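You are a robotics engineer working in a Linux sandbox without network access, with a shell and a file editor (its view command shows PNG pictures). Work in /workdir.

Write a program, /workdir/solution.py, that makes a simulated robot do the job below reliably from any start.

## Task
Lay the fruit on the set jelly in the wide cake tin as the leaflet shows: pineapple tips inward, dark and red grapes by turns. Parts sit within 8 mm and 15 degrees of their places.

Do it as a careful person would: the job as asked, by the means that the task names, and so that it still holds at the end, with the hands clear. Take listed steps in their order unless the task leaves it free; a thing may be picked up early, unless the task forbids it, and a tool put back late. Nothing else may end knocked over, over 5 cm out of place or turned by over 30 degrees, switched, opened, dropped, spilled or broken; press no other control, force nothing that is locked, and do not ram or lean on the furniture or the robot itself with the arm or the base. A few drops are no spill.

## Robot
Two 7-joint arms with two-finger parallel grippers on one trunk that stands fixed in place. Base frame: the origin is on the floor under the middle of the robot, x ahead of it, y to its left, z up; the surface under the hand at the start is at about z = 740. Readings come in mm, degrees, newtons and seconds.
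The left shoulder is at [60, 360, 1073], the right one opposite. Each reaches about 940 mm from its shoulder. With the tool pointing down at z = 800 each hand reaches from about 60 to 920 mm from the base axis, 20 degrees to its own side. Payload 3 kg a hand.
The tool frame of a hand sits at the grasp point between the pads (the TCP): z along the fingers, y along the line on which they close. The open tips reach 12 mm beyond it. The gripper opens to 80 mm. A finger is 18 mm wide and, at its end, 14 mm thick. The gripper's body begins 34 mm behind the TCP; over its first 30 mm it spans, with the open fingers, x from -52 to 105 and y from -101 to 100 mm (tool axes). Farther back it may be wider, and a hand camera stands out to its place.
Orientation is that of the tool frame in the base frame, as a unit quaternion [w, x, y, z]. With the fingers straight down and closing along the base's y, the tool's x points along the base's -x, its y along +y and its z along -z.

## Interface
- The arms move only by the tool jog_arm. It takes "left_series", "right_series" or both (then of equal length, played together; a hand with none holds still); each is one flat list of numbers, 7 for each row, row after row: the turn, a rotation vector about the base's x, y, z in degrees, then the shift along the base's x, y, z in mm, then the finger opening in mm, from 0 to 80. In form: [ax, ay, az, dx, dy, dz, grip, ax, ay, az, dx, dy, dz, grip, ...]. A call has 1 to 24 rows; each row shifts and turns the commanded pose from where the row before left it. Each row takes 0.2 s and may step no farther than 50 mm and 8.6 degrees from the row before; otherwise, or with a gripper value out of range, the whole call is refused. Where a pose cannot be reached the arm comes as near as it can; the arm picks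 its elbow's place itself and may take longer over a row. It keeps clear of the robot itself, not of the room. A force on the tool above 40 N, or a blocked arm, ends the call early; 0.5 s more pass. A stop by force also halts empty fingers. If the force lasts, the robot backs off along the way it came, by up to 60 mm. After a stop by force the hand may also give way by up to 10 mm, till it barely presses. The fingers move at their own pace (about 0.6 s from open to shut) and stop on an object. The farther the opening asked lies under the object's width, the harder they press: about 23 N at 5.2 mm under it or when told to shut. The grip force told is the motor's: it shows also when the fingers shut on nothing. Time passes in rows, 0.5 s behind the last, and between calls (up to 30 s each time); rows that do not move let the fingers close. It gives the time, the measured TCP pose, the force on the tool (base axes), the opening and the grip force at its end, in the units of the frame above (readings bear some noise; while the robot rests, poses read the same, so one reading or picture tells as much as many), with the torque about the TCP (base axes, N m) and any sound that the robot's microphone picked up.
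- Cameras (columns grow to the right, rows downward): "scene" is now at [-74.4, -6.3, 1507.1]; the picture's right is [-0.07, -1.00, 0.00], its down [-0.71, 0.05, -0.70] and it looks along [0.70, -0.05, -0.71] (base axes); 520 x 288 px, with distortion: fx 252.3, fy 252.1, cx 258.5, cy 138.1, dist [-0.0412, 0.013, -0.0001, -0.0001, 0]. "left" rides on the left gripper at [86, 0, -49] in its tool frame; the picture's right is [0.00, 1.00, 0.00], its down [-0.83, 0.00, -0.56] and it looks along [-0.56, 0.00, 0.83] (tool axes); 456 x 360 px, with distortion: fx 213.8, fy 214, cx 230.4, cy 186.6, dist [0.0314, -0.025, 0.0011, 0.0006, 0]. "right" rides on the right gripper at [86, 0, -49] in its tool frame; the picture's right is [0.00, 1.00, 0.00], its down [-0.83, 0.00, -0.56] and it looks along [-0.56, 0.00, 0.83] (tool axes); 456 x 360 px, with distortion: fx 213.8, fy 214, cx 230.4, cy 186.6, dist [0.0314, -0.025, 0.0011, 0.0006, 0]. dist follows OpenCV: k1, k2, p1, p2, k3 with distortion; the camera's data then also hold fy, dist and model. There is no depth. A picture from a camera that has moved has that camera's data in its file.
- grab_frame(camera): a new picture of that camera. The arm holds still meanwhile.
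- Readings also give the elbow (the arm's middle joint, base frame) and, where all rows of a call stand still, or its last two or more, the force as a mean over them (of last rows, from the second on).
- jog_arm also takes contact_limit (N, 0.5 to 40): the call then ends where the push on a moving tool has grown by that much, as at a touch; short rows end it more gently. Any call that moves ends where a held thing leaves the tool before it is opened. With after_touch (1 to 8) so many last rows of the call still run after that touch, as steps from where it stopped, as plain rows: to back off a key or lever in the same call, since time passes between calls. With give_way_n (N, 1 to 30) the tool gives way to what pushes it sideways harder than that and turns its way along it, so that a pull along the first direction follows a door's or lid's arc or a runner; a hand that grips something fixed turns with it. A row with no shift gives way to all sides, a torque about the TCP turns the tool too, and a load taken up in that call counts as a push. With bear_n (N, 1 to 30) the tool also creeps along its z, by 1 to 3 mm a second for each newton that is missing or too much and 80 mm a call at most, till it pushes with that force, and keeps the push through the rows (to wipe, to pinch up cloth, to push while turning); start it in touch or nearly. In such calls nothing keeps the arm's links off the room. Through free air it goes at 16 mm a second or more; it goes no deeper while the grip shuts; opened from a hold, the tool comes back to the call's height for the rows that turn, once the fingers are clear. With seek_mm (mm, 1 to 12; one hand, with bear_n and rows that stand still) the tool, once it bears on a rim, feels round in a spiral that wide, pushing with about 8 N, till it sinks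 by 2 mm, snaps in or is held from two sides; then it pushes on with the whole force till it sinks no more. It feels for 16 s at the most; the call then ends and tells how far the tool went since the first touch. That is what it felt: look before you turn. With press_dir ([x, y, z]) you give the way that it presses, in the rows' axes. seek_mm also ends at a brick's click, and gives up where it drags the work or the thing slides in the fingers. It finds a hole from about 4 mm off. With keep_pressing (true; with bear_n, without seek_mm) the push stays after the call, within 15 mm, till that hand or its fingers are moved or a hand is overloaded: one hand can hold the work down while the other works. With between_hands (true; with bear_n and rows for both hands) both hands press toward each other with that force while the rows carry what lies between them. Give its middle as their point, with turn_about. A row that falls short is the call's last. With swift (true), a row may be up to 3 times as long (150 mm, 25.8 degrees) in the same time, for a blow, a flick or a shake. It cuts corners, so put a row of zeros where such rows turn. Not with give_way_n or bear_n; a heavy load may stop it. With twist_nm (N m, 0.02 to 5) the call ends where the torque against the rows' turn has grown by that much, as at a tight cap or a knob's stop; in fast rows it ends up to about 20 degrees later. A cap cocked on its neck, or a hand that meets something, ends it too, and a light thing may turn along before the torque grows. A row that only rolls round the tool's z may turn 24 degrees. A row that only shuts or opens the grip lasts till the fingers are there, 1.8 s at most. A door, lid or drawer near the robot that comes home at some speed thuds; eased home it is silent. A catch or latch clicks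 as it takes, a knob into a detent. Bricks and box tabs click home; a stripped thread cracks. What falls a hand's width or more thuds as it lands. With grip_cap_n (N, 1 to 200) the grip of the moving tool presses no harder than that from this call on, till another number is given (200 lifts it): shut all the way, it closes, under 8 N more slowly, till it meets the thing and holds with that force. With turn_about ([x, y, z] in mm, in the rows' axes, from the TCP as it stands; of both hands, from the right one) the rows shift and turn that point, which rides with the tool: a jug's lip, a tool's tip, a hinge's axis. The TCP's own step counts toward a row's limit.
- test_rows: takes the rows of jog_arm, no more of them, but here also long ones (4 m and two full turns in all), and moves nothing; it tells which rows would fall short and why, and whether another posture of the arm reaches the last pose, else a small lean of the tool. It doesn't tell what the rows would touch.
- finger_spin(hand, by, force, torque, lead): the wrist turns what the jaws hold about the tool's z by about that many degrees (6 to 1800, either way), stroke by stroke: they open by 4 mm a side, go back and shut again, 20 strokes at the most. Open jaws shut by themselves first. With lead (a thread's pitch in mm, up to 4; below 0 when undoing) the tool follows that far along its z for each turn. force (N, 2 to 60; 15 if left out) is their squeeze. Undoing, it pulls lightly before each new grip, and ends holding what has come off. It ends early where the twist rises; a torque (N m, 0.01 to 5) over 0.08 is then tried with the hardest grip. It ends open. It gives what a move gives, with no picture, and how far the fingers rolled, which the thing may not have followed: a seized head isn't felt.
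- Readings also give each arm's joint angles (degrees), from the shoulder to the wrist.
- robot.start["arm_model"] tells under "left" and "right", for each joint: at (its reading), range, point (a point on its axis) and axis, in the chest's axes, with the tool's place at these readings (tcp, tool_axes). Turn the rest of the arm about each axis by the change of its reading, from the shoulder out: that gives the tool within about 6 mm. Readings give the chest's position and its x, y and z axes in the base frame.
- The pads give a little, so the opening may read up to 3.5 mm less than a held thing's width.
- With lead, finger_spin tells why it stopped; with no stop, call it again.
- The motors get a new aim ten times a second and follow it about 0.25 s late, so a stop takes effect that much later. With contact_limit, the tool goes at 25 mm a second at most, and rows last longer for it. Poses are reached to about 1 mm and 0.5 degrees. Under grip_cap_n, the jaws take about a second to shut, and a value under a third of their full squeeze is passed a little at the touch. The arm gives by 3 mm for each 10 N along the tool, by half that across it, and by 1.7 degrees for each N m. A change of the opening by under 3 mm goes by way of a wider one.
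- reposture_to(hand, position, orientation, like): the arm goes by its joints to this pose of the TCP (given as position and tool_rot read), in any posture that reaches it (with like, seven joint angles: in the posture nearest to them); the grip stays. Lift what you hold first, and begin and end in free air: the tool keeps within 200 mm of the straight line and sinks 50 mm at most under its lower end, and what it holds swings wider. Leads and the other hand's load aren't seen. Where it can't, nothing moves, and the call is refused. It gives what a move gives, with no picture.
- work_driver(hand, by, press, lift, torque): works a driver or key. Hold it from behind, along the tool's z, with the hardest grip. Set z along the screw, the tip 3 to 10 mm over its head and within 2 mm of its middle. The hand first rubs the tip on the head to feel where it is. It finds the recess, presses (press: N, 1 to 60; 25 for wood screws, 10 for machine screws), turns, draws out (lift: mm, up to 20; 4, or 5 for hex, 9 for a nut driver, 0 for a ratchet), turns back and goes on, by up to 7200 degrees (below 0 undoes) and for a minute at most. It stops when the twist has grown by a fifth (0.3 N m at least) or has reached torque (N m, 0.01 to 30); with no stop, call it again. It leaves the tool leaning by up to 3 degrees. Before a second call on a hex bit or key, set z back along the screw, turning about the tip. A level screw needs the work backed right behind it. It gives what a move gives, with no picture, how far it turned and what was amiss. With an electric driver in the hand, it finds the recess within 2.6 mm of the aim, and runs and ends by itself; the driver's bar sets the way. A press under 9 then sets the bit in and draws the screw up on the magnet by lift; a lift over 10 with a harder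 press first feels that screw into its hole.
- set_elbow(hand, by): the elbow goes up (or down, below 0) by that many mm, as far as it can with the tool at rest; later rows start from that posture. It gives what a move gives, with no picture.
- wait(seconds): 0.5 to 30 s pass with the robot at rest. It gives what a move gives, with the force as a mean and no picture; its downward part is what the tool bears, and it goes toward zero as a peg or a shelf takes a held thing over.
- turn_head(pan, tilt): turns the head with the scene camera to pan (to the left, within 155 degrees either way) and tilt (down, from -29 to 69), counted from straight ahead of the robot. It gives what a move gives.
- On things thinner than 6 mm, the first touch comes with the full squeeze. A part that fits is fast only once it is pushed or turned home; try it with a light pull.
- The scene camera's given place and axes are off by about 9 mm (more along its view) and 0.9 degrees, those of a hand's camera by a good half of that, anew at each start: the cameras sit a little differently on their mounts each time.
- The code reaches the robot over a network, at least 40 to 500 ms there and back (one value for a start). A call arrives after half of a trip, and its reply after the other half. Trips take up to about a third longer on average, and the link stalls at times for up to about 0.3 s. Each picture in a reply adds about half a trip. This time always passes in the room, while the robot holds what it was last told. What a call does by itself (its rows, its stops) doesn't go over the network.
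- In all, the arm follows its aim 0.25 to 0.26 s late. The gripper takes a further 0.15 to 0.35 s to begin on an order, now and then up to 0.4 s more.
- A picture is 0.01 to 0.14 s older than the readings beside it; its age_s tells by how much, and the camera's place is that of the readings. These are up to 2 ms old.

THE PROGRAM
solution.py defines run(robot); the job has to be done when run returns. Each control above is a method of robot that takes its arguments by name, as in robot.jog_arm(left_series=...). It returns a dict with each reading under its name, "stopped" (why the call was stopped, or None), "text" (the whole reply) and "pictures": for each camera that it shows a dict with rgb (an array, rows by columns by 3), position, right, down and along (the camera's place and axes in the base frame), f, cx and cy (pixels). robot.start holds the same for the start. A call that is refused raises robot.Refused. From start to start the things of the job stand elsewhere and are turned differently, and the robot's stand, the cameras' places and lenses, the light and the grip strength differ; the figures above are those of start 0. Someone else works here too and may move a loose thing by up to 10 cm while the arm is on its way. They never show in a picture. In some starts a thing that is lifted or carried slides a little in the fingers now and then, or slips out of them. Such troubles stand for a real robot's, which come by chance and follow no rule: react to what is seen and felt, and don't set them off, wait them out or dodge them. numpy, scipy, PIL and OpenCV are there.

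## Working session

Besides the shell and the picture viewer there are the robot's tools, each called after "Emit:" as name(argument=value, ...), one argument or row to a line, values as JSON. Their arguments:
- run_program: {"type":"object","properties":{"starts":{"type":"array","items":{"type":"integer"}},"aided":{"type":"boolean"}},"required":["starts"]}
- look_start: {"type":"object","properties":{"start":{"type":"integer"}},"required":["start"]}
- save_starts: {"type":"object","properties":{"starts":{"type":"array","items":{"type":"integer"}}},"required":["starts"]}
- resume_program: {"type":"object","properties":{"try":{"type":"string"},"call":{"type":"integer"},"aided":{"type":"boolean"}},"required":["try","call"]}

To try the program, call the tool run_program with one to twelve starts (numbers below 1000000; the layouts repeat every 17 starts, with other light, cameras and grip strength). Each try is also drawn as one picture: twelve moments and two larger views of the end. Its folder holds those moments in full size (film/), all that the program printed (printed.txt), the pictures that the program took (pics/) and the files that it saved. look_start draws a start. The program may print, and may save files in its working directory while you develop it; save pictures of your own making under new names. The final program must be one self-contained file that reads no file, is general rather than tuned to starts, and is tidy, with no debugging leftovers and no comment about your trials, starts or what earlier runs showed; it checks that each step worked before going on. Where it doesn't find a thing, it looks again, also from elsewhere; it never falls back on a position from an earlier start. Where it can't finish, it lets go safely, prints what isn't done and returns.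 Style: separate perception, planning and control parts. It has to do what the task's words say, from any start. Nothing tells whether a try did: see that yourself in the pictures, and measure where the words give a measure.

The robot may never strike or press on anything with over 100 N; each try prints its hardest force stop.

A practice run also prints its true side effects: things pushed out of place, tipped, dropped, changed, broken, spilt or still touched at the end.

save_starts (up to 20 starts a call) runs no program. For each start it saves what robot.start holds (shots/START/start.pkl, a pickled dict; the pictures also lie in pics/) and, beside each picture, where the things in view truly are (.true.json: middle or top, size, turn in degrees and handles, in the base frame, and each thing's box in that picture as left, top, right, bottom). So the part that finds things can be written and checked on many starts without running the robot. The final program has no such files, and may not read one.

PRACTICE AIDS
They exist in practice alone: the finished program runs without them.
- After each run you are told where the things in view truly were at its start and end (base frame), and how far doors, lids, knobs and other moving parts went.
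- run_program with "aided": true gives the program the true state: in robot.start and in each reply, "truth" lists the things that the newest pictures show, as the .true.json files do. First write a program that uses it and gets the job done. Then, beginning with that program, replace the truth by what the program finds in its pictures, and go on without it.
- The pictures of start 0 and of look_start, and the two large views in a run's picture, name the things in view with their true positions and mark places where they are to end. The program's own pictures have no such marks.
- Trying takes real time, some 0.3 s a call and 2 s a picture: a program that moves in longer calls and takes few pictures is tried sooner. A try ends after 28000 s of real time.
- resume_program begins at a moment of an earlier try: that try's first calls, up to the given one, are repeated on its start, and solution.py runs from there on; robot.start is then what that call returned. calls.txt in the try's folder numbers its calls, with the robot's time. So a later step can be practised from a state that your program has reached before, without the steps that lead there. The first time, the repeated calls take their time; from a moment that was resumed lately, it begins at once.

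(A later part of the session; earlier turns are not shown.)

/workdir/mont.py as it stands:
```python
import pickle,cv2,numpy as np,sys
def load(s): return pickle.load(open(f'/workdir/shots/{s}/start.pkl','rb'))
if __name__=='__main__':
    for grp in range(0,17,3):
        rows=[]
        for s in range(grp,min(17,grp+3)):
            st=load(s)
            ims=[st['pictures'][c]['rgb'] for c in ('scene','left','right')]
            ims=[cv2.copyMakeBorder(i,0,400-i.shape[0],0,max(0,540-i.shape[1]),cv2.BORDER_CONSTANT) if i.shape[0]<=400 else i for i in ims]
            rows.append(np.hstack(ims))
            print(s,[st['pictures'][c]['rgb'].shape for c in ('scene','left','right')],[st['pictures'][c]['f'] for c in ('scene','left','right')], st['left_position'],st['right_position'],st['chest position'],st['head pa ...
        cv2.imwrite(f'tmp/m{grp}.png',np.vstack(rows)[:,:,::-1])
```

View /workdir/tmp/m0.png

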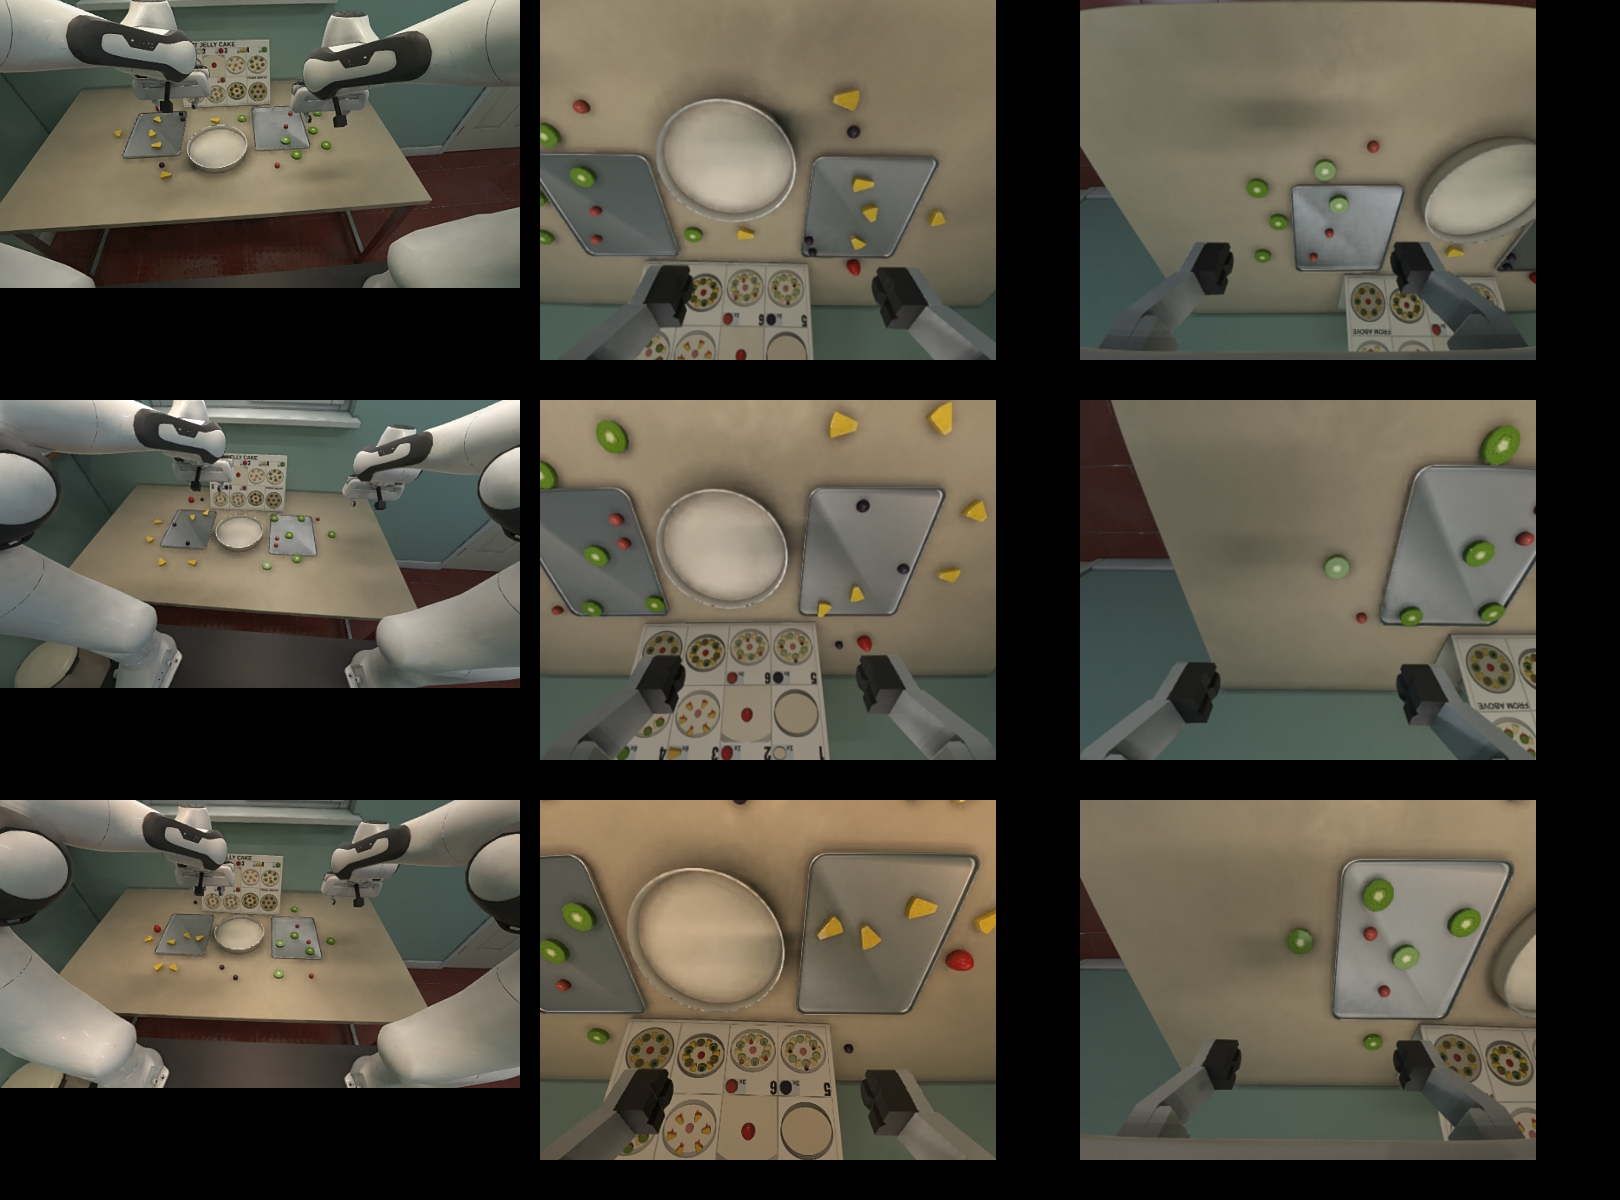

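View /workdir/tmp/m3.png

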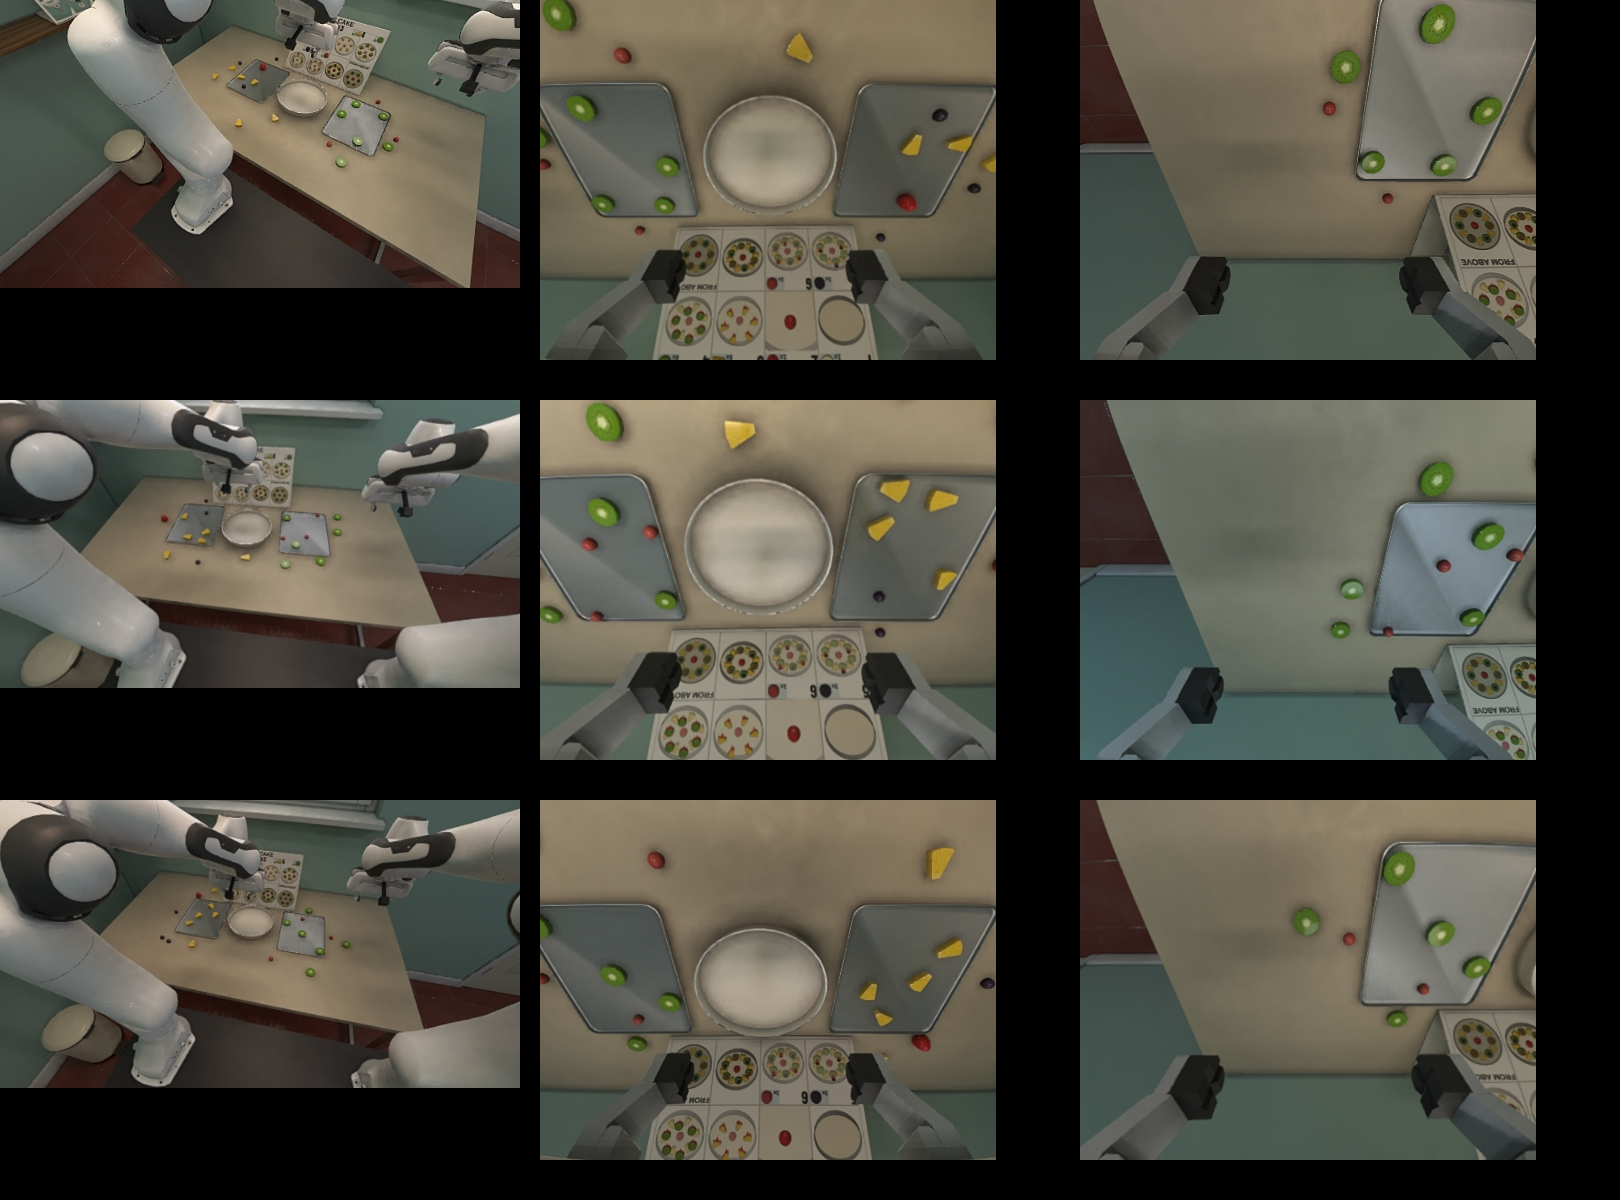

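View /workdir/tmp/m6.png

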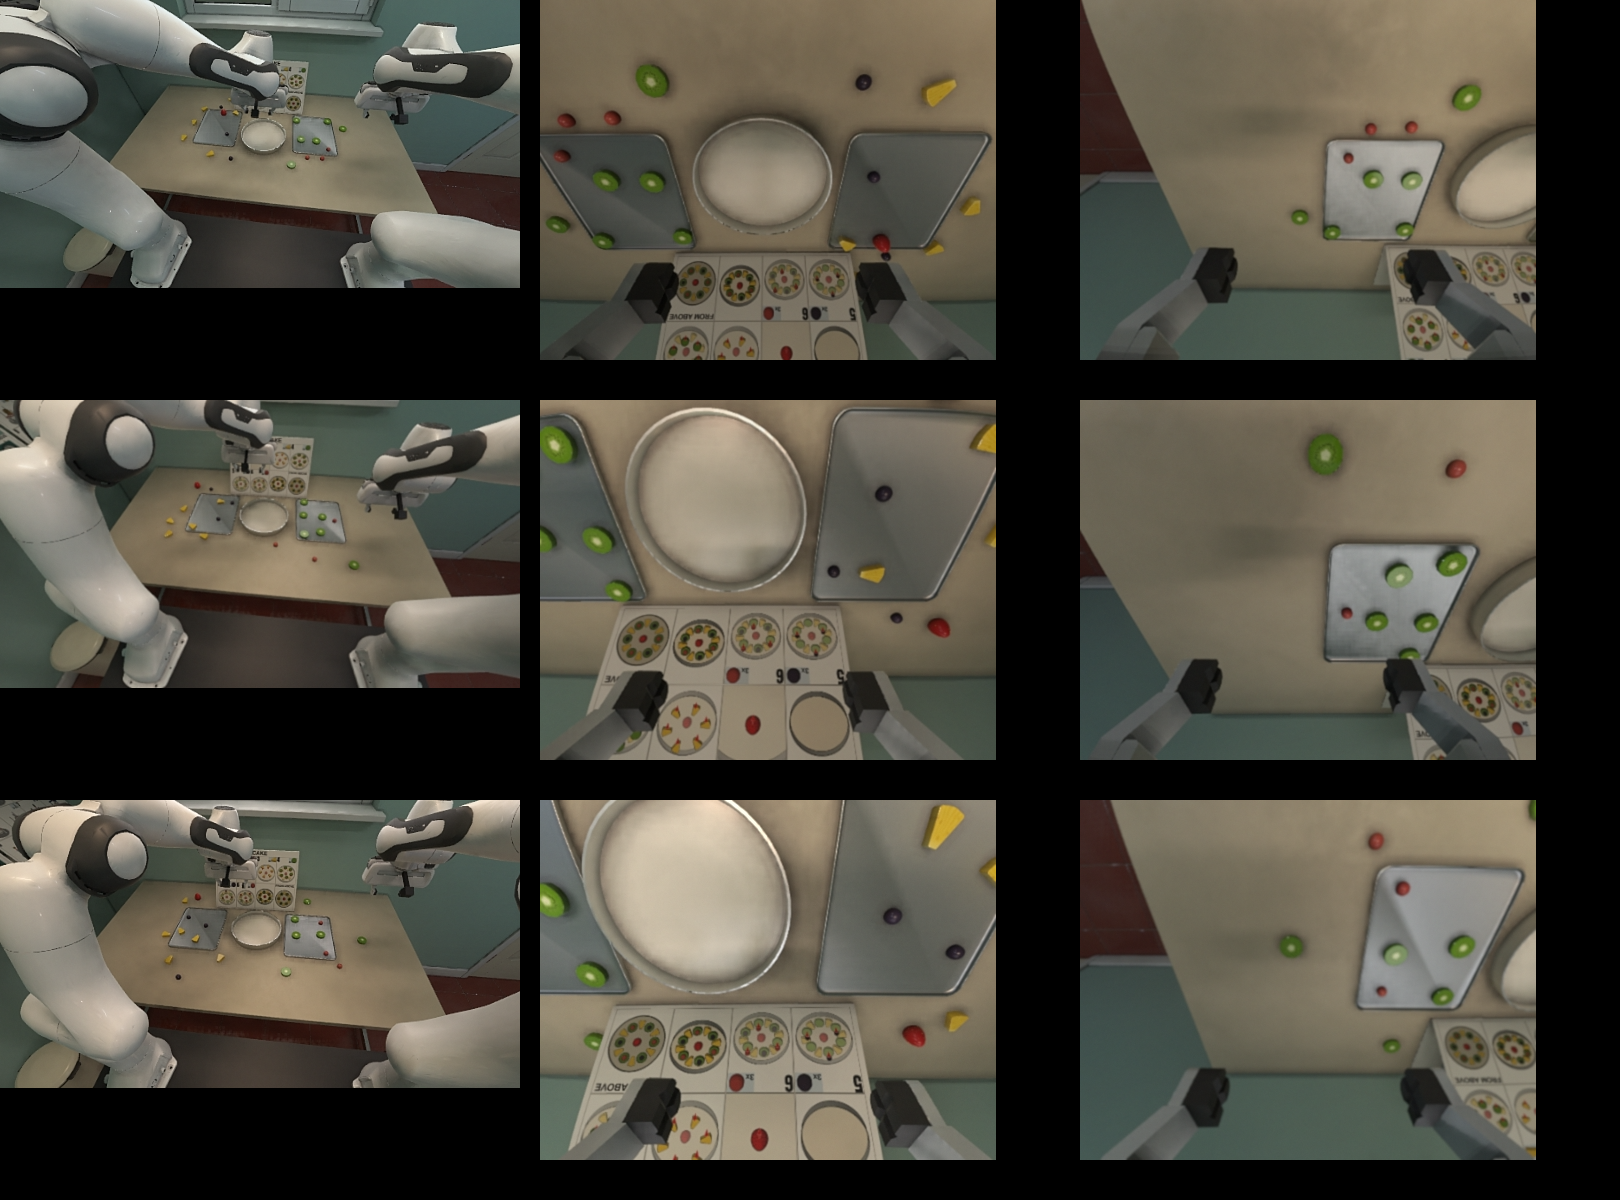

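```bash
cd /workdir; python3 -c "
import json
for s in range(17):
    t={}
    for c in ('scene','left','right'):
        for th in json.load(open(f'shots/{s}/pics/000_{c}.true.json'))['things']:
            t[(th['name'],tuple(th['centre']))]=th
    print('--',s,len(t))
    by={}
    for (n,c),th in t.items(): by.setdefault(n,[]).append((int(c[0]),int(c[1]),int(th['foot_top_z'][0]),int(th['yaw'])))
    for n,v in by.items(): print('  ',n,[th['size'] for (nn,c),th in t.items() if nn==n][0],v)
"
```

```text
-- 0 16
   wide cake tin [236.0, 236.0, 38.0] [(636, 98, 740, -6)]
   pineapple wedge [38.0, 29.0, 15.0] [(750, 385, 744, -155), (675, 350, 744, -84), (837, 376, 744, 42), (523, 287, 740, 87), (819, 117, 740, -96), (762, 533, 740, 23)]
   kiwi round [42.0, 42.0, 12.0] [(720, -311, 740, -96), (838, -361, 740, 66), (628, -345, 740, -127), (825, -5, 740, 113), (666, -181, 744, -72), (586, -212, 740, -131)]
   dark grape half [21.0, 21.0, 16.0] [(576, 313, 740, 6), (880, 279, 744, 65)]
   red grape half [21.0, 21.0, 16.0] [(838, -232, 744, -1)]
-- 1 16
   wide cake tin [236.0, 236.0, 38.0] [(635, 150, 740, -90)]
   pineapple wedge [38.0, 29.0, 15.0] [(561, 596, 740, -124), (431, 480, 740, -141), (776, 356, 744, 166), (439, 340, 740, -92), (686, 602, 740, 88), (730, 422, 744, 18)]
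   kiwi round [42.0, 42.0, 12.0] [(452, 3, 740, -47), (670, -320, 740, 42), (762, -24, 744, 50), (642, -101, 744, 156), (774, -171, 744, -154), (498, -133, 740, 80)]
   dark grape half [21.0, 21.0, 16.0] [(673, 506, 744, 64), (550, 395, 744, 59)]
   red grape half [21.0, 21.0, 16.0] [(572, -36, 744, 104)]
-- 2 16
   wide cake tin [236.0, 236.0, 38.0] [(652, 103, 740, -87)]
   pineapple wedge [38.0, 29.0, 15.0] [(606, 536, 740, -41), (446, 362, 740, 52), (632, 352, 744, 35), (589, 419, 744, -90), (450, 430, 740, 137), (621, 289, 744, 127)]
   kiwi round [42.0, 42.0, 12.0] [(564, -227, 744, 26), (436, -79, 740, -70), (660, -165, 744, 4), (603, -92, 744, 25), (634, -338, 740, 148), (868, -184, 740, 67)]
   dark grape half [21.0, 21.0, 16.0] [(461, 162, 740, 21), (909, 381, 740, -87)]
   red grape half [21.0, 21.0, 16.0] [(620, -228, 744, -21)]
-- 3 16
   wide cake tin [236.0, 236.0, 38.0] [(650, 310, 740, -92)]
   pineapple wedge [38.0, 29.0, 15.0] [(656, 741, 740, -30), (547, 771, 740, 30), (365, 470, 740, -150), (478, 355, 740, -126), (619, 647, 744, 95), (620, 566, 744, -8)]
   kiwi round [42.0, 42.0, 12.0] [(558, -1, 744, -57), (430, 19, 740, 102), (758, -51, 744, -111), (607, -114, 740, 1), (764, 79, 744, -1), (667, 112, 744, -139)]
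   dark grape half [21.0, 21.0, 16.0] [(868, 583, 740, 21), (721, 736, 740, -68)]
   red grape half [21.0, 21.0, 16.0] [(484, 91, 740, -37)]
-- 4 16
   wide cake tin [236.0, 236.0, 38.0] [(640, 160, 740, -94)]
   pineapple wedge [38.0, 29.0, 15.0] [(473, 140, 740, -79), (540, 353, 744, 80), (555, 430, 744, -86), (445, 487, 740, 15), (693, 492, 744, 175), (595, 352, 744, -47)]
   kiwi round [42.0, 42.0, 12.0] [(461, -33, 740, -51), (743, -30, 744, -122), (785, -290, 740, -63), (492, -184, 740, 163), (572, -78, 744, 24), (676, -277, 740, 67)]
   dark grape half [21.0, 21.0, 16.0] [(427, 340, 740, -105), (735, 390, 744, -3)]
   red grape half [21.0, 21.0, 16.0] [(604, -17, 744, 71)]
-- 5 16
   wide cake tin [236.0, 236.0, 38.0] [(664, 205, 740, -87)]
   pineapple wedge [38.0, 29.0, 15.0] [(746, 455, 744, 48), (656, 500, 744, -29), (466, 451, 740, -173), (678, 412, 744, -8), (593, 522, 744, 117), (894, 499, 740, -15)]
   kiwi round [42.0, 42.0, 12.0] [(646, -66, 744, -93), (552, -155, 744, 141), (626, -284, 740, 124), (709, 20, 744, -20), (428, -118, 740, 92), (838, -92, 740, -52)]
   dark grape half [21.0, 21.0, 16.0] [(665, 638, 740, -74)]
   red grape half [21.0, 21.0, 16.0] [(656, -212, 740, -6), (757, -60, 744, 135)]
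-- 6 16
   wide cake tin [236.0, 236.0, 38.0] [(604, 57, 740, -90)]
   pineapple wedge [38.0, 29.0, 15.0] [(671, 470, 740, 11), (458, 311, 740, -52), (776, 239, 744, 51), (546, 484, 740, 2), (799, 446, 740, 135)]
   kiwi round [42.0, 42.0, 12.0] [(723, -386, 740, -69), (768, -304, 744, 58), (445, -95, 740, 82), (756, -124, 744, -18), (611, -145, 744, 66), (608, -227, 744, -33)]
   dark grape half [21.0, 21.0, 16.0] [(603, 257, 744, 175), (831, 348, 740, -88)]
   red grape half [21.0, 21.0, 16.0] [(497, -174, 740, 140), (559, -284, 744, -54)]
-- 7 16
   wide cake tin [236.0, 236.0, 38.0] [(641, 58, 740, -92)]
   pineapple wedge [38.0, 29.0, 15.0] [(670, 479, 740, 156), (493, 497, 740, -29), (575, 515, 740, 62), (551, 397, 744, -113), (498, 327, 740, -101), (737, 296, 744, 87)]
   kiwi round [42.0, 42.0, 12.0] [(575, -215, 744, -90), (553, -138, 744, 103), (676, -233, 744, 109), (408, -342, 740, 47), (776, -146, 744, 174), (679, -139, 744, 150)]
   dark grape half [21.0, 21.0, 16.0] [(844, 378, 740, 96), (613, 283, 744, -64)]
   red grape half [21.0, 21.0, 16.0] [(484, -8, 740, -150)]
-- 8 16
   wide cake tin [236.0, 236.0, 38.0] [(659, 84, 740, -90)]
   pineapple wedge [38.0, 29.0, 15.0] [(478, 223, 740, -15), (618, 446, 744, -138), (591, 510, 740, 85), (576, 356, 744, 164), (448, 439, 740, 162), (857, 505, 740, -179)]
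   kiwi round [42.0, 42.0, 12.0] [(648, -106, 744, -21), (664, -222, 744, 34), (760, -101, 744, -78), (439, -62, 740, -46), (651, -414, 740, -73), (919, -171, 740, -145)]
   dark grape half [21.0, 21.0, 16.0] [(670, 337, 744, 106), (721, 442, 744, -58)]
   red grape half [21.0, 21.0, 16.0] [(748, -230, 744, -124)]
-- 9 16
   wide cake tin [236.0, 236.0, 38.0] [(625, 88, 740, -90)]
   pineapple wedge [38.0, 29.0, 15.0] [(420, 439, 740, -123), (480, 444, 740, 117), (555, 416, 744, -151), (463, 372, 740, 55), (614, 367, 744, 116), (863, 536, 740, -116)]
   kiwi round [42.0, 42.0, 12.0] [(546, -219, 744, -156), (887, -174, 740, 142), (622, -169, 744, 52), (761, -79, 744, 44), (726, -248, 744, 31), (456, -187, 740, -78)]
   dark grape half [21.0, 21.0, 16.0] [(676, 558, 740, -117), (750, 432, 744, 7)]
   red grape half [21.0, 21.0, 16.0] [(670, -106, 744, -13)]
-- 10 16
   wide cake tin [236.0, 236.0, 38.0] [(647, 191, 740, -92)]
   pineapple wedge [38.0, 29.0, 15.0] [(751, 431, 744, 49), (504, 377, 740, 123), (447, 339, 740, 73), (656, 485, 744, 67), (691, 650, 740, 38), (903, 468, 740, -167)]
   kiwi round [42.0, 42.0, 12.0] [(437, 7, 740, 150), (430, -158, 740, 177), (546, -220, 740, 91), (595, -23, 744, -168), (662, -80, 744, 14), (822, -92, 740, -10)]
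   dark grape half [21.0, 21.0, 16.0] [(561, 482, 744, 82), (867, 595, 740, 94)]
   red grape half [21.0, 21.0, 16.0] [(724, 19, 744, -60)]
-- 11 16
   wide cake tin [236.0, 236.0, 38.0] [(650, 101, 740, 93)]
   pineapple wedge [38.0, 29.0, 15.0] [(595, 290, 744, 44), (376, 344, 740, 128), (761, 276, 744, 16), (534, 506, 740, 33), (452, 381, 740, -59), (820, 514, 740, 47)]
   kiwi round [42.0, 42.0, 12.0] [(802, -320, 740, 77), (461, -206, 740, 32), (480, -86, 740, -53), (613, -88, 744, 62), (712, -124, 744, -152), (769, -249, 744, 5)]
   dark grape half [21.0, 21.0, 16.0] [(726, 530, 740, -14), (638, 379, 744, 87)]
   red grape half [21.0, 21.0, 16.0] [(438, -1, 740, -50)]
-- 12 16
   wide cake tin [236.0, 236.0, 38.0] [(655, 194, 740, -93)]
   pineapple wedge [38.0, 29.0, 15.0] [(676, 413, 744, -173), (869, 535, 740, -53), (504, 470, 740, -102), (739, 406, 744, 81), (494, 611, 740, 45), (621, 639, 740, -45)]
   kiwi round [42.0, 42.0, 12.0] [(632, -122, 744, 42), (554, -152, 744, -83), (755, -78, 744, -153), (852, -76, 740, 89), (448, -127, 740, 92), (779, -259, 740, -128)]
   dark grape half [21.0, 21.0, 16.0] [(405, 329, 740, -15), (751, 474, 744, -106)]
   red grape half [21.0, 21.0, 16.0] [(726, -156, 744, 175)]
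-- 13 16
   wide cake tin [236.0, 236.0, 38.0] [(698, 196, 740, -85)]
   pineapple wedge [38.0, 29.0, 15.0] [(800, 654, 740, -142), (623, 429, 744, -132), (732, 396, 744, 6), (547, 586, 740, 17), (745, 529, 744, -130), (809, 408, 744, -8)]
   kiwi round [42.0, 42.0, 12.0] [(726, -6, 744, -79), (637, 25, 744, 81), (515, 188, 740, 117), (456, -151, 740, 130), (687, -248, 740, 71), (790, -66, 744, -11)]
   dark grape half [21.0, 21.0, 16.0] [(712, 627, 740, 172), (513, 361, 740, -23)]
   red grape half [21.0, 21.0, 16.0] [(624, -164, 744, -28)]
-- 14 16
   wide cake tin [236.0, 236.0, 38.0] [(600, 153, 740, -89)]
   pineapple wedge [38.0, 29.0, 15.0] [(427, 381, 740, -111), (410, 448, 740, -92), (878, 575, 740, -89), (849, 444, 740, 33), (460, 512, 740, -146), (773, 426, 744, -180)]
   kiwi round [42.0, 42.0, 12.0] [(587, -60, 744, -178), (488, -27, 740, 92), (868, -176, 740, -31), (650, -47, 744, -92), (727, -127, 744, -3), (642, -147, 744, -69)]
   dark grape half [21.0, 21.0, 16.0] [(552, 377, 744, -106), (866, 382, 740, -22)]
   red grape half [21.0, 21.0, 16.0] [(534, -199, 744, 108)]
-- 15 16
   wide cake tin [236.0, 236.0, 38.0] [(660, 210, 740, -89)]
   pineapple wedge [38.0, 29.0, 15.0] [(764, 539, 744, 67), (657, 483, 744, 80), (537, 633, 740, 121), (914, 529, 740, -144), (437, 378, 740, -6), (449, 261, 740, 174)]
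   kiwi round [42.0, 42.0, 12.0] [(690, -233, 740, 96), (497, -174, 740, -138), (418, 69, 740, 168), (739, -72, 744, -49), (620, -252, 740, -22), (591, -81, 744, 10)]
   dark grape half [21.0, 21.0, 16.0] [(710, 475, 744, -10), (788, 616, 740, -10)]
   red grape half [21.0, 21.0, 16.0] [(814, -112, 740, -70)]
-- 16 16
   wide cake tin [236.0, 236.0, 38.0] [(628, 147, 740, -90)]
   pineapple wedge [38.0, 29.0, 15.0] [(372, 395, 740, -67), (626, 364, 744, -138), (854, 437, 740, 71), (483, 337, 740, 123), (594, 601, 740, -120), (475, 403, 740, 145)]
   kiwi round [42.0, 42.0, 12.0] [(553, -112, 744, 92), (683, -166, 744, -23), (677, -61, 744, 102), (452, 26, 740, 86), (662, -312, 740, 25), (391, -113, 740, -50)]
   dark grape half [21.0, 21.0, 16.0] [(736, 398, 744, 61), (554, 479, 744, 37)]
   red grape half [21.0, 21.0, 16.0] [(456, -89, 740, 50)]
```

Emit:
look_start(
  start=1,
)

```text
time: 0.0
left_position: [541.8, 236.7, 1082.7]
left_tool_rot: [0.0, 0.0, 1.0, 0.0]
left_force: [0.2, -1.2, 1.1]
left_wrist_torque: [0.03, 0.0, -0.01]
left_gripper_width: 80.1
left_grasp_force: 0.1
left_joint angles: [7.8, -9.0, 6.3, 127.1, 1.1, 61.9, 13.5]
left_elbow: [91.1, 347.6, 1399.4]
right_position: [580.5, -364.1, 1016.3]
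right_tool_rot: [0.0, -0.001, 1.0, 0.0]
right_force: [0.9, 0.1, -0.2]
right_wrist_torque: [0.02, -0.02, 0.0]
right_gripper_width: 80.1
right_grasp_force: 0.1
right_joint angles: [-0.1, -1.0, -0.4, 128.3, 0.0, 52.7, -0.5]
right_elbow: [138.1, -360.9, 1390.1]
chest position: [-0.0, 0.0, 1072.9]
chest axes: [[1.0, 0.0004, 0.0], [-0.0004, 1.0, 0.0], [0.0, 0.0, 1.0]]
head pan, tilt: [4.9, 47.9]
pictures: runs/002_start1/pics/000_scene.png, runs/002_start1/pics/000_right.png, runs/002_start1/pics/000_left.png
```

```bash
cd /workdir; cat > geo.py <<'E'
import numpy as np, cv2
def Kd(p):
    return np.array([[p['f'],0,p['cx']],[0,p['fy'],p['cy']],[0,0,1.]]), np.array(p['dist'],float)
def Rc(p): return np.array([p['right'],p['down'],p['along']],float)
def rays(p,uv):
    K,d=Kd(p); n=cv2.undistortPoints(np.array(uv,float).reshape(-1,1,2),K,d).reshape(-1,2)
    return np.c_[n,np.ones(len(n))]@Rc(p)
def onz(p,uv,z):
    r=rays(p,uv); o=np.array(p['position']); return o+r*((z-o[2])/r[:,2])[:,None]
def proj(p,X):
    K,d=Kd(p); c=(np.array(X,float).reshape(-1,3)-p['position'])@Rc(p).T
    return cv2.projectPoints(c,np.zeros(3),np.zeros(3),K,d)[0].reshape(-1,2)
E
python3 -c "
from mont import load
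from geo import *
s=load(0)
p=s['pictures']['left']
print(onz(p,[[108,263],[268,265]],740))
p=s['pictures']['scene']
print(onz(p,[[185,105],[269,104]],740))
r=rays(p,[[269,41]])[0]
for t in (1000,1050,1100,1150,1200): print(p['position']+r*t)
cv2.imwrite('tmp/a.png',cv2.resize(p['rgb'][20:200,120:360,::-1],None,fx=5,fy=5,interpolation=cv2.INTER_CUBIC))
"
```

```text
[[ 941.92407214 -150.79527012  740.        ]
 [ 952.01454087  278.99437378  740.        ]]
[[ 925.98958812  285.40371386  740.        ]
 [ 904.49010465 -125.98541602  740.        ]]
[ 896.63571198 -115.75617183 1063.26886364]
[ 945.18749757 -121.22898042 1041.07730683]
[ 993.73928317 -126.70178901 1018.88575001]
[1042.29106877 -132.1745976   996.69419319]
[1090.84285437 -137.64740619  974.50263637]
```

View /workdir/tmp/a.png

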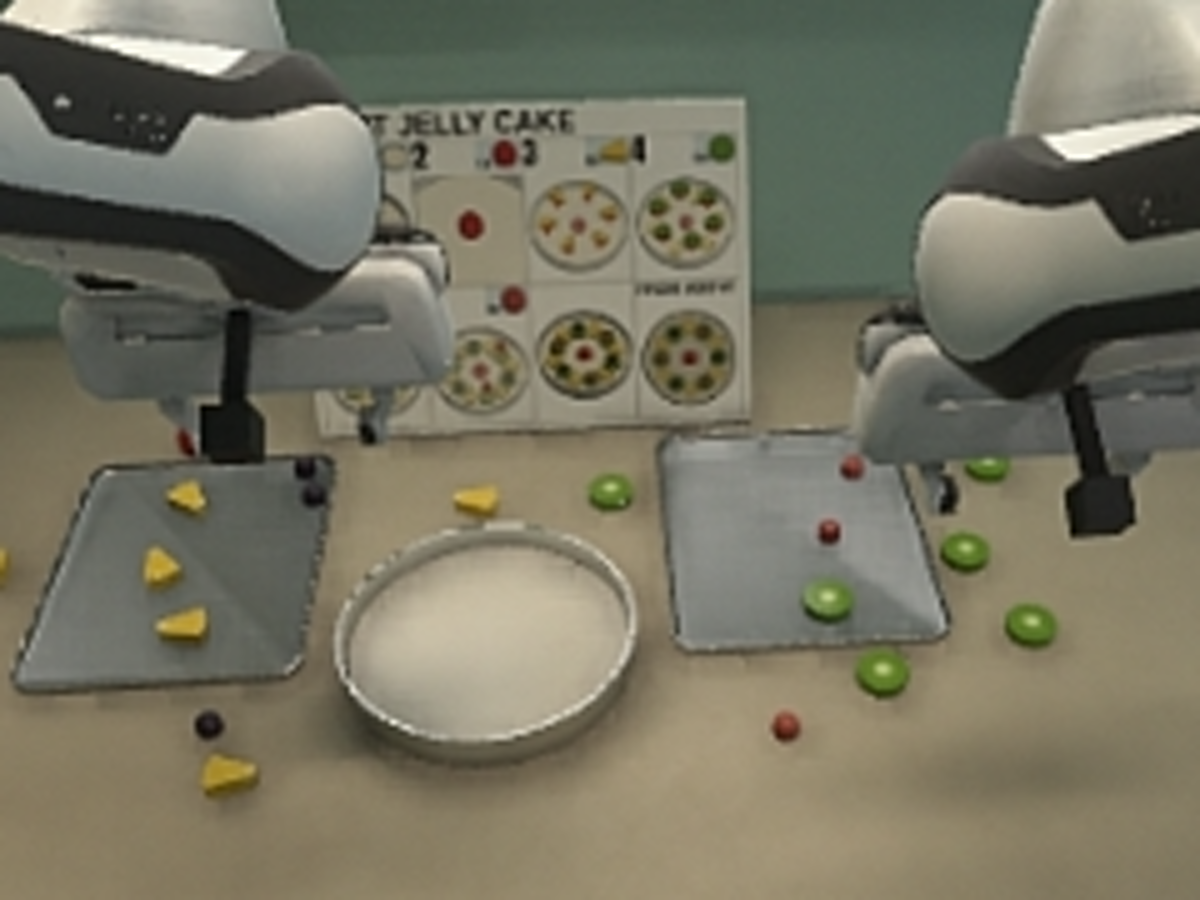

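```bash
cd /workdir; cat > solution.py <<'E'
import numpy as np, pickle
from scipy.spatial.transform import Rotation as Rot
def pose(r,h):
    q=r[h+'_tool_rot']; return np.array(r[h+'_position'],float), Rot.from_quat([q[1],q[2],q[3],q[0]])
DOWN=Rot.from_quat([0,1,0,0])
def move(robot,r,h,p,R,grip=80,**kw):
    p0,R0=pose(r,h)
    rv=np.degrees((R*R0.inv()).as_rotvec()); d=np.array(p)-p0
    n=int(max(1,np.ceil(np.linalg.norm(d)/40),np.ceil(np.linalg.norm(rv)/8)))
    while n>0:
        pass_n=min(n,24)
        N=int(max(1,np.ceil(np.linalg.norm(d)/40),np.ceil(np.linalg.norm(rv)/8)))
        rows=list(np.r_[rv/N,d/N,grip])*pass_n
        r=robot.jog_arm(**{h+'_series':[float(x) for x in rows]},**kw)
        n-=pass_n
    print(h,'->',np.round(p),r[h+'_position'],r['stopped'],r[h+'_joint angles'],list(r.get('pictures',{}).keys()),r['time'])
    return r
def run(robot):
    r=robot.start
    print(r.get('truth'))
    out=[]
    r=move(robot,r,'right',[450,-450,1036],DOWN)
    print(r['text'])
    # tilt so that camera looks at the leaflet
    R=Rot.from_euler('y',-35,degrees=True)*DOWN
    for p in ([760,65,960],[850,65,900],[880,-90,850],[880,-90,830],[880,10,830],[880,110,830],[880,210,830],[900,210,940],[900,110,940],[900,10,940],[900,-90,940]):
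        r=move(robot,r,'left',p,R)
        g=robot.grab_frame(camera='left')
        out.append(g['pictures']['left'])
    print(g.keys(), g['text'])
    pickle.dump(out,open('leaf.pkl','wb'))
E
```

```text
(no output)
```

View /workdir/runs/002_start1/pics/000_left.png

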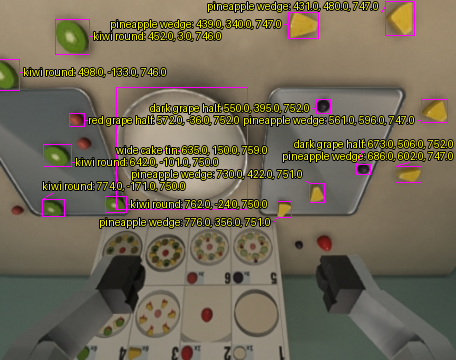

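Emit:
run_program(
  starts=[0],
  aided=true,
)

```text
start 0: the program ran to its end; ended at 26 s after 23 calls; force stops 0; side effects: none; picture: runs/003_start0/film.png
truly, at the start (base frame, mm): wide cake tin middle [636.0, 98.0, 759.0], turned -6.0 degrees; pineapple wedge middle [750.0, 385.0, 751.0], turned -155.0 degrees; kiwi round middle [720.0, -311.0, 746.0], turned -96.0 degrees; pineapple wedge middle [675.0, 350.0, 751.0], turned -84.0 degrees; kiwi round middle [838.0, -361.0, 746.0], turned 66.0 degrees; pineapple wedge middle [837.0, 376.0, 751.0], turned 42.0 degrees; kiwi round middle [628.0, -345.0, 746.0], turned -127.0 degrees; pineapple wedge middle [523.0, 287.0, 747.0], turned 87.0 degrees; kiwi round middle [825.0, -5.0, 746.0], turned 113.0 degrees; pineapple wedge middle [819.0, 117.0, 747.0], turned -96.0 degrees; kiwi round middle [666.0, -181.0, 750.0], turned -72.0 degrees; pineapple wedge middle [762.0, 533.0, 747.0], turned 23.0 degrees; kiwi round middle [586.0, -212.0, 746.0], turned -131.0 degrees; dark grape half middle [576.0, 313.0, 748.0], turned 6.0 degrees; red grape half middle [838.0, -232.0, 752.0], turned -1.0 degrees; dark grape half middle [880.0, 279.0, 752.0], turned 65.0 degrees
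truly, at the end (base frame, mm): wide cake tin middle [636.0, 98.0, 759.0], turned -6.0 degrees; kiwi round middle [720.0, -311.0, 746.0], turned -96.0 degrees; kiwi round middle [838.0, -361.0, 746.0], turned 66.0 degrees; kiwi round middle [628.0, -345.0, 746.0], turned -127.0 degrees; pineapple wedge middle [523.0, 287.0, 747.0], turned 87.0 degrees; kiwi round middle [825.0, -5.0, 746.0], turned 113.0 degrees; pineapple wedge middle [819.0, 117.0, 747.0], turned -96.0 degrees; kiwi round middle [666.0, -181.0, 750.0], turned -72.0 degrees; kiwi round middle [586.0, -212.0, 746.0], turned -131.0 degrees; red grape half middle [540.0, -129.0, 748.0], turned 159.0 degrees; red grape half middle [752.0, -196.0, 752.0], turned -137.0 degrees; cake leaflet middle [1023.0, 61.0, 873.0], turned -91.0 degrees; steel fruit tray middle [760.0, -165.0, 745.0], turned -90.0 degrees; steel fruit tray middle [760.0, 365.0, 745.0], turned -90.0 degrees
ame': 'dark grape half', 'centre': [576.0, 313.0, 748.0], 'size': [21.0, 21.0, 16.0], 'yaw': 6.0, 'tilt': 0, 'foot_top_z': [740.0, 756.0]}, {'name': 'red grape half', 'centre': [838.0, -232.0, 752.0], 'size': [21.0, 21.0, 16.0], 'yaw': -1.0, 'tilt': 0, 'foot_top_z': [744.0, 760.0]}, {'name': 'dark grape half', 'centre': [880.0, 279.0, 752.0], 'size': [21.0, 21.0, 16.0], 'yaw': 65.0, 'tilt': 0, 'foot_top_z': [744.0, 760.0]}]
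right -> [ 450 -450 1036] [447.9, -450.4, 1033.2] None [-3.8, -23.7, -9.2, 148.8, -4.3, 54.8, -9.9] [] 1.9
time: 1.9
left_position: [535.0, 177.0, 1054.4]
left_tool_rot: [0.0, 0.0, 1.0, 0.0]
left_force: [-0.6, -0.4, -0.8]
left_wrist_torque: [-0.02, 0.03, -0.03]
left_gripper_width: 79.9
left_grasp_force: 0.1
left_joint angles: [15.1, -5.5, 5.8, 127.5, 0.7, 57.9, 20.6]
left_elbow: [107.5, 337.7, 1393.9]
right_position: [447.9, -450.4, 1033.2]
right_tool_rot: [0.0, -0.001, 1.0, 0.002]
right_force: [-0.1, 0.5, 0.1]
right_wrist_torque: [0.0, -0.02, -0.03]
right_gripper_width: 80.0
right_grasp_force: 0.1
right_joint angles: [-3.8, -23.7, -9.2, 148.8, -4.3, 54.8, -9.9]
right_elbow: [10.7, -372.1, 1397.9]
right joints allow a turn about the tool's z of: [180.0, -240.0]
chest position: [0.1, 0.1, 1073.1]
chest axes: [[1.0, 0.0, 0.0], [0.0, 1.0, -0.0001], [0.0, 0.0001, 1.0]]
head pan, tilt: [-4.0, 45.6]
left -> [760  65 960] [757.4, 64.9, 960.1] None [27.1, 32.7, -5.3, 99.2, -34.0, 18.7, 53.0] [] 4.2
left -> [850  65 900] [853.5, 66.6, 902.9] None [21.2, 54.1, -1.0, 71.4, -27.6, 24.1, 43.1] [] 6.1
left -> [880 -90 850] [869.4, -25.1, 866.0] None [27.4, 80.8, -0.5, 28.0, -22.6, 41.6, 40.4] [] 8.4
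left -> [880 -90 830] [868.3, -26.6, 865.0] None [27.7, 83.5, -0.9, 23.2, -21.6, 43.5, 39.5] [] 10.2
left -> [880  10 830] [881.2, 9.8, 833.5] None [25.4, 82.2, -2.6, 30.2, -20.3, 37.3, 39.0] [] 12.0
left -> [880 110 830] [879.3, 111.4, 828.6] None [18.4, 64.7, -2.7, 64.1, -23.4, 19.0, 37.9] [] 14.1
left -> [880 210 830] [881.4, 208.0, 831.5] None [10.0, 59.5, -0.9, 74.0, -23.6, 12.8, 31.1] [] 16.7
left -> [900 210 940] [901.9, 209.2, 939.5] None [7.1, 52.3, 4.3, 70.4, -20.3, 24.1, 24.6] [] 19.4
left -> [900 110 940] [896.6, 108.9, 940.2] None [17.1, 57.1, 0.4, 61.0, -21.5, 29.7, 33.2] [] 21.5
left -> [900  10 940] [899.1, 26.8, 939.1] None [23.4, 74.5, 0.0, 29.3, -18.9, 45.2, 33.3] [] 23.6
left -> [900 -90 940] [899.2, 25.8, 939.6] None [23.7, 75.1, -0.9, 28.1, -17.9, 45.6, 33.0] [] 25.2
dict_keys(['stopped', 'text', 'taken', 'truth', 'pictures']) taken
```

```bash
cd /workdir; ls runs/003_start0 runs/003_start0/pics; cat runs/003_start0/calls.txt | head -5; python3 -c "
import pickle,cv2,numpy as np
L=pickle.load(open('runs/003_start0/leaf.pkl','rb'))
ims=[p['rgb'][::-1,::-1,::-1] for p in L]+[np.zeros_like(L[0]['rgb'])]
cv2.imwrite('tmp/a.png',np.vstack([np.hstack(ims[i:i+4]) for i in (0,4,8)]))
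"
```

```text
runs/003_start0:
calls.txt
film
film.png
leaf.pkl
pics
printed.txt
solution.py

runs/003_start0/pics:
000_left.json
000_left.png
000_right.json
000_right.png
000_scene.json
000_scene.png
003_left.json
003_left.png
006_left.json
006_left.png
008_left.json
008_left.png
010_left.json
010_left.png
013_left.json
013_left.png
015_left.json
015_left.png
017_left.json
017_left.png
020_left.json
020_left.png
022_left.json
022_left.png
025_left.json
025_left.png
027_left.json
027_left.png
1 1.9 s jog_arm
2 4.2 s jog_arm
3 4.5 s grab_frame
4 6.1 s jog_arm
5 6.4 s grab_frame
```

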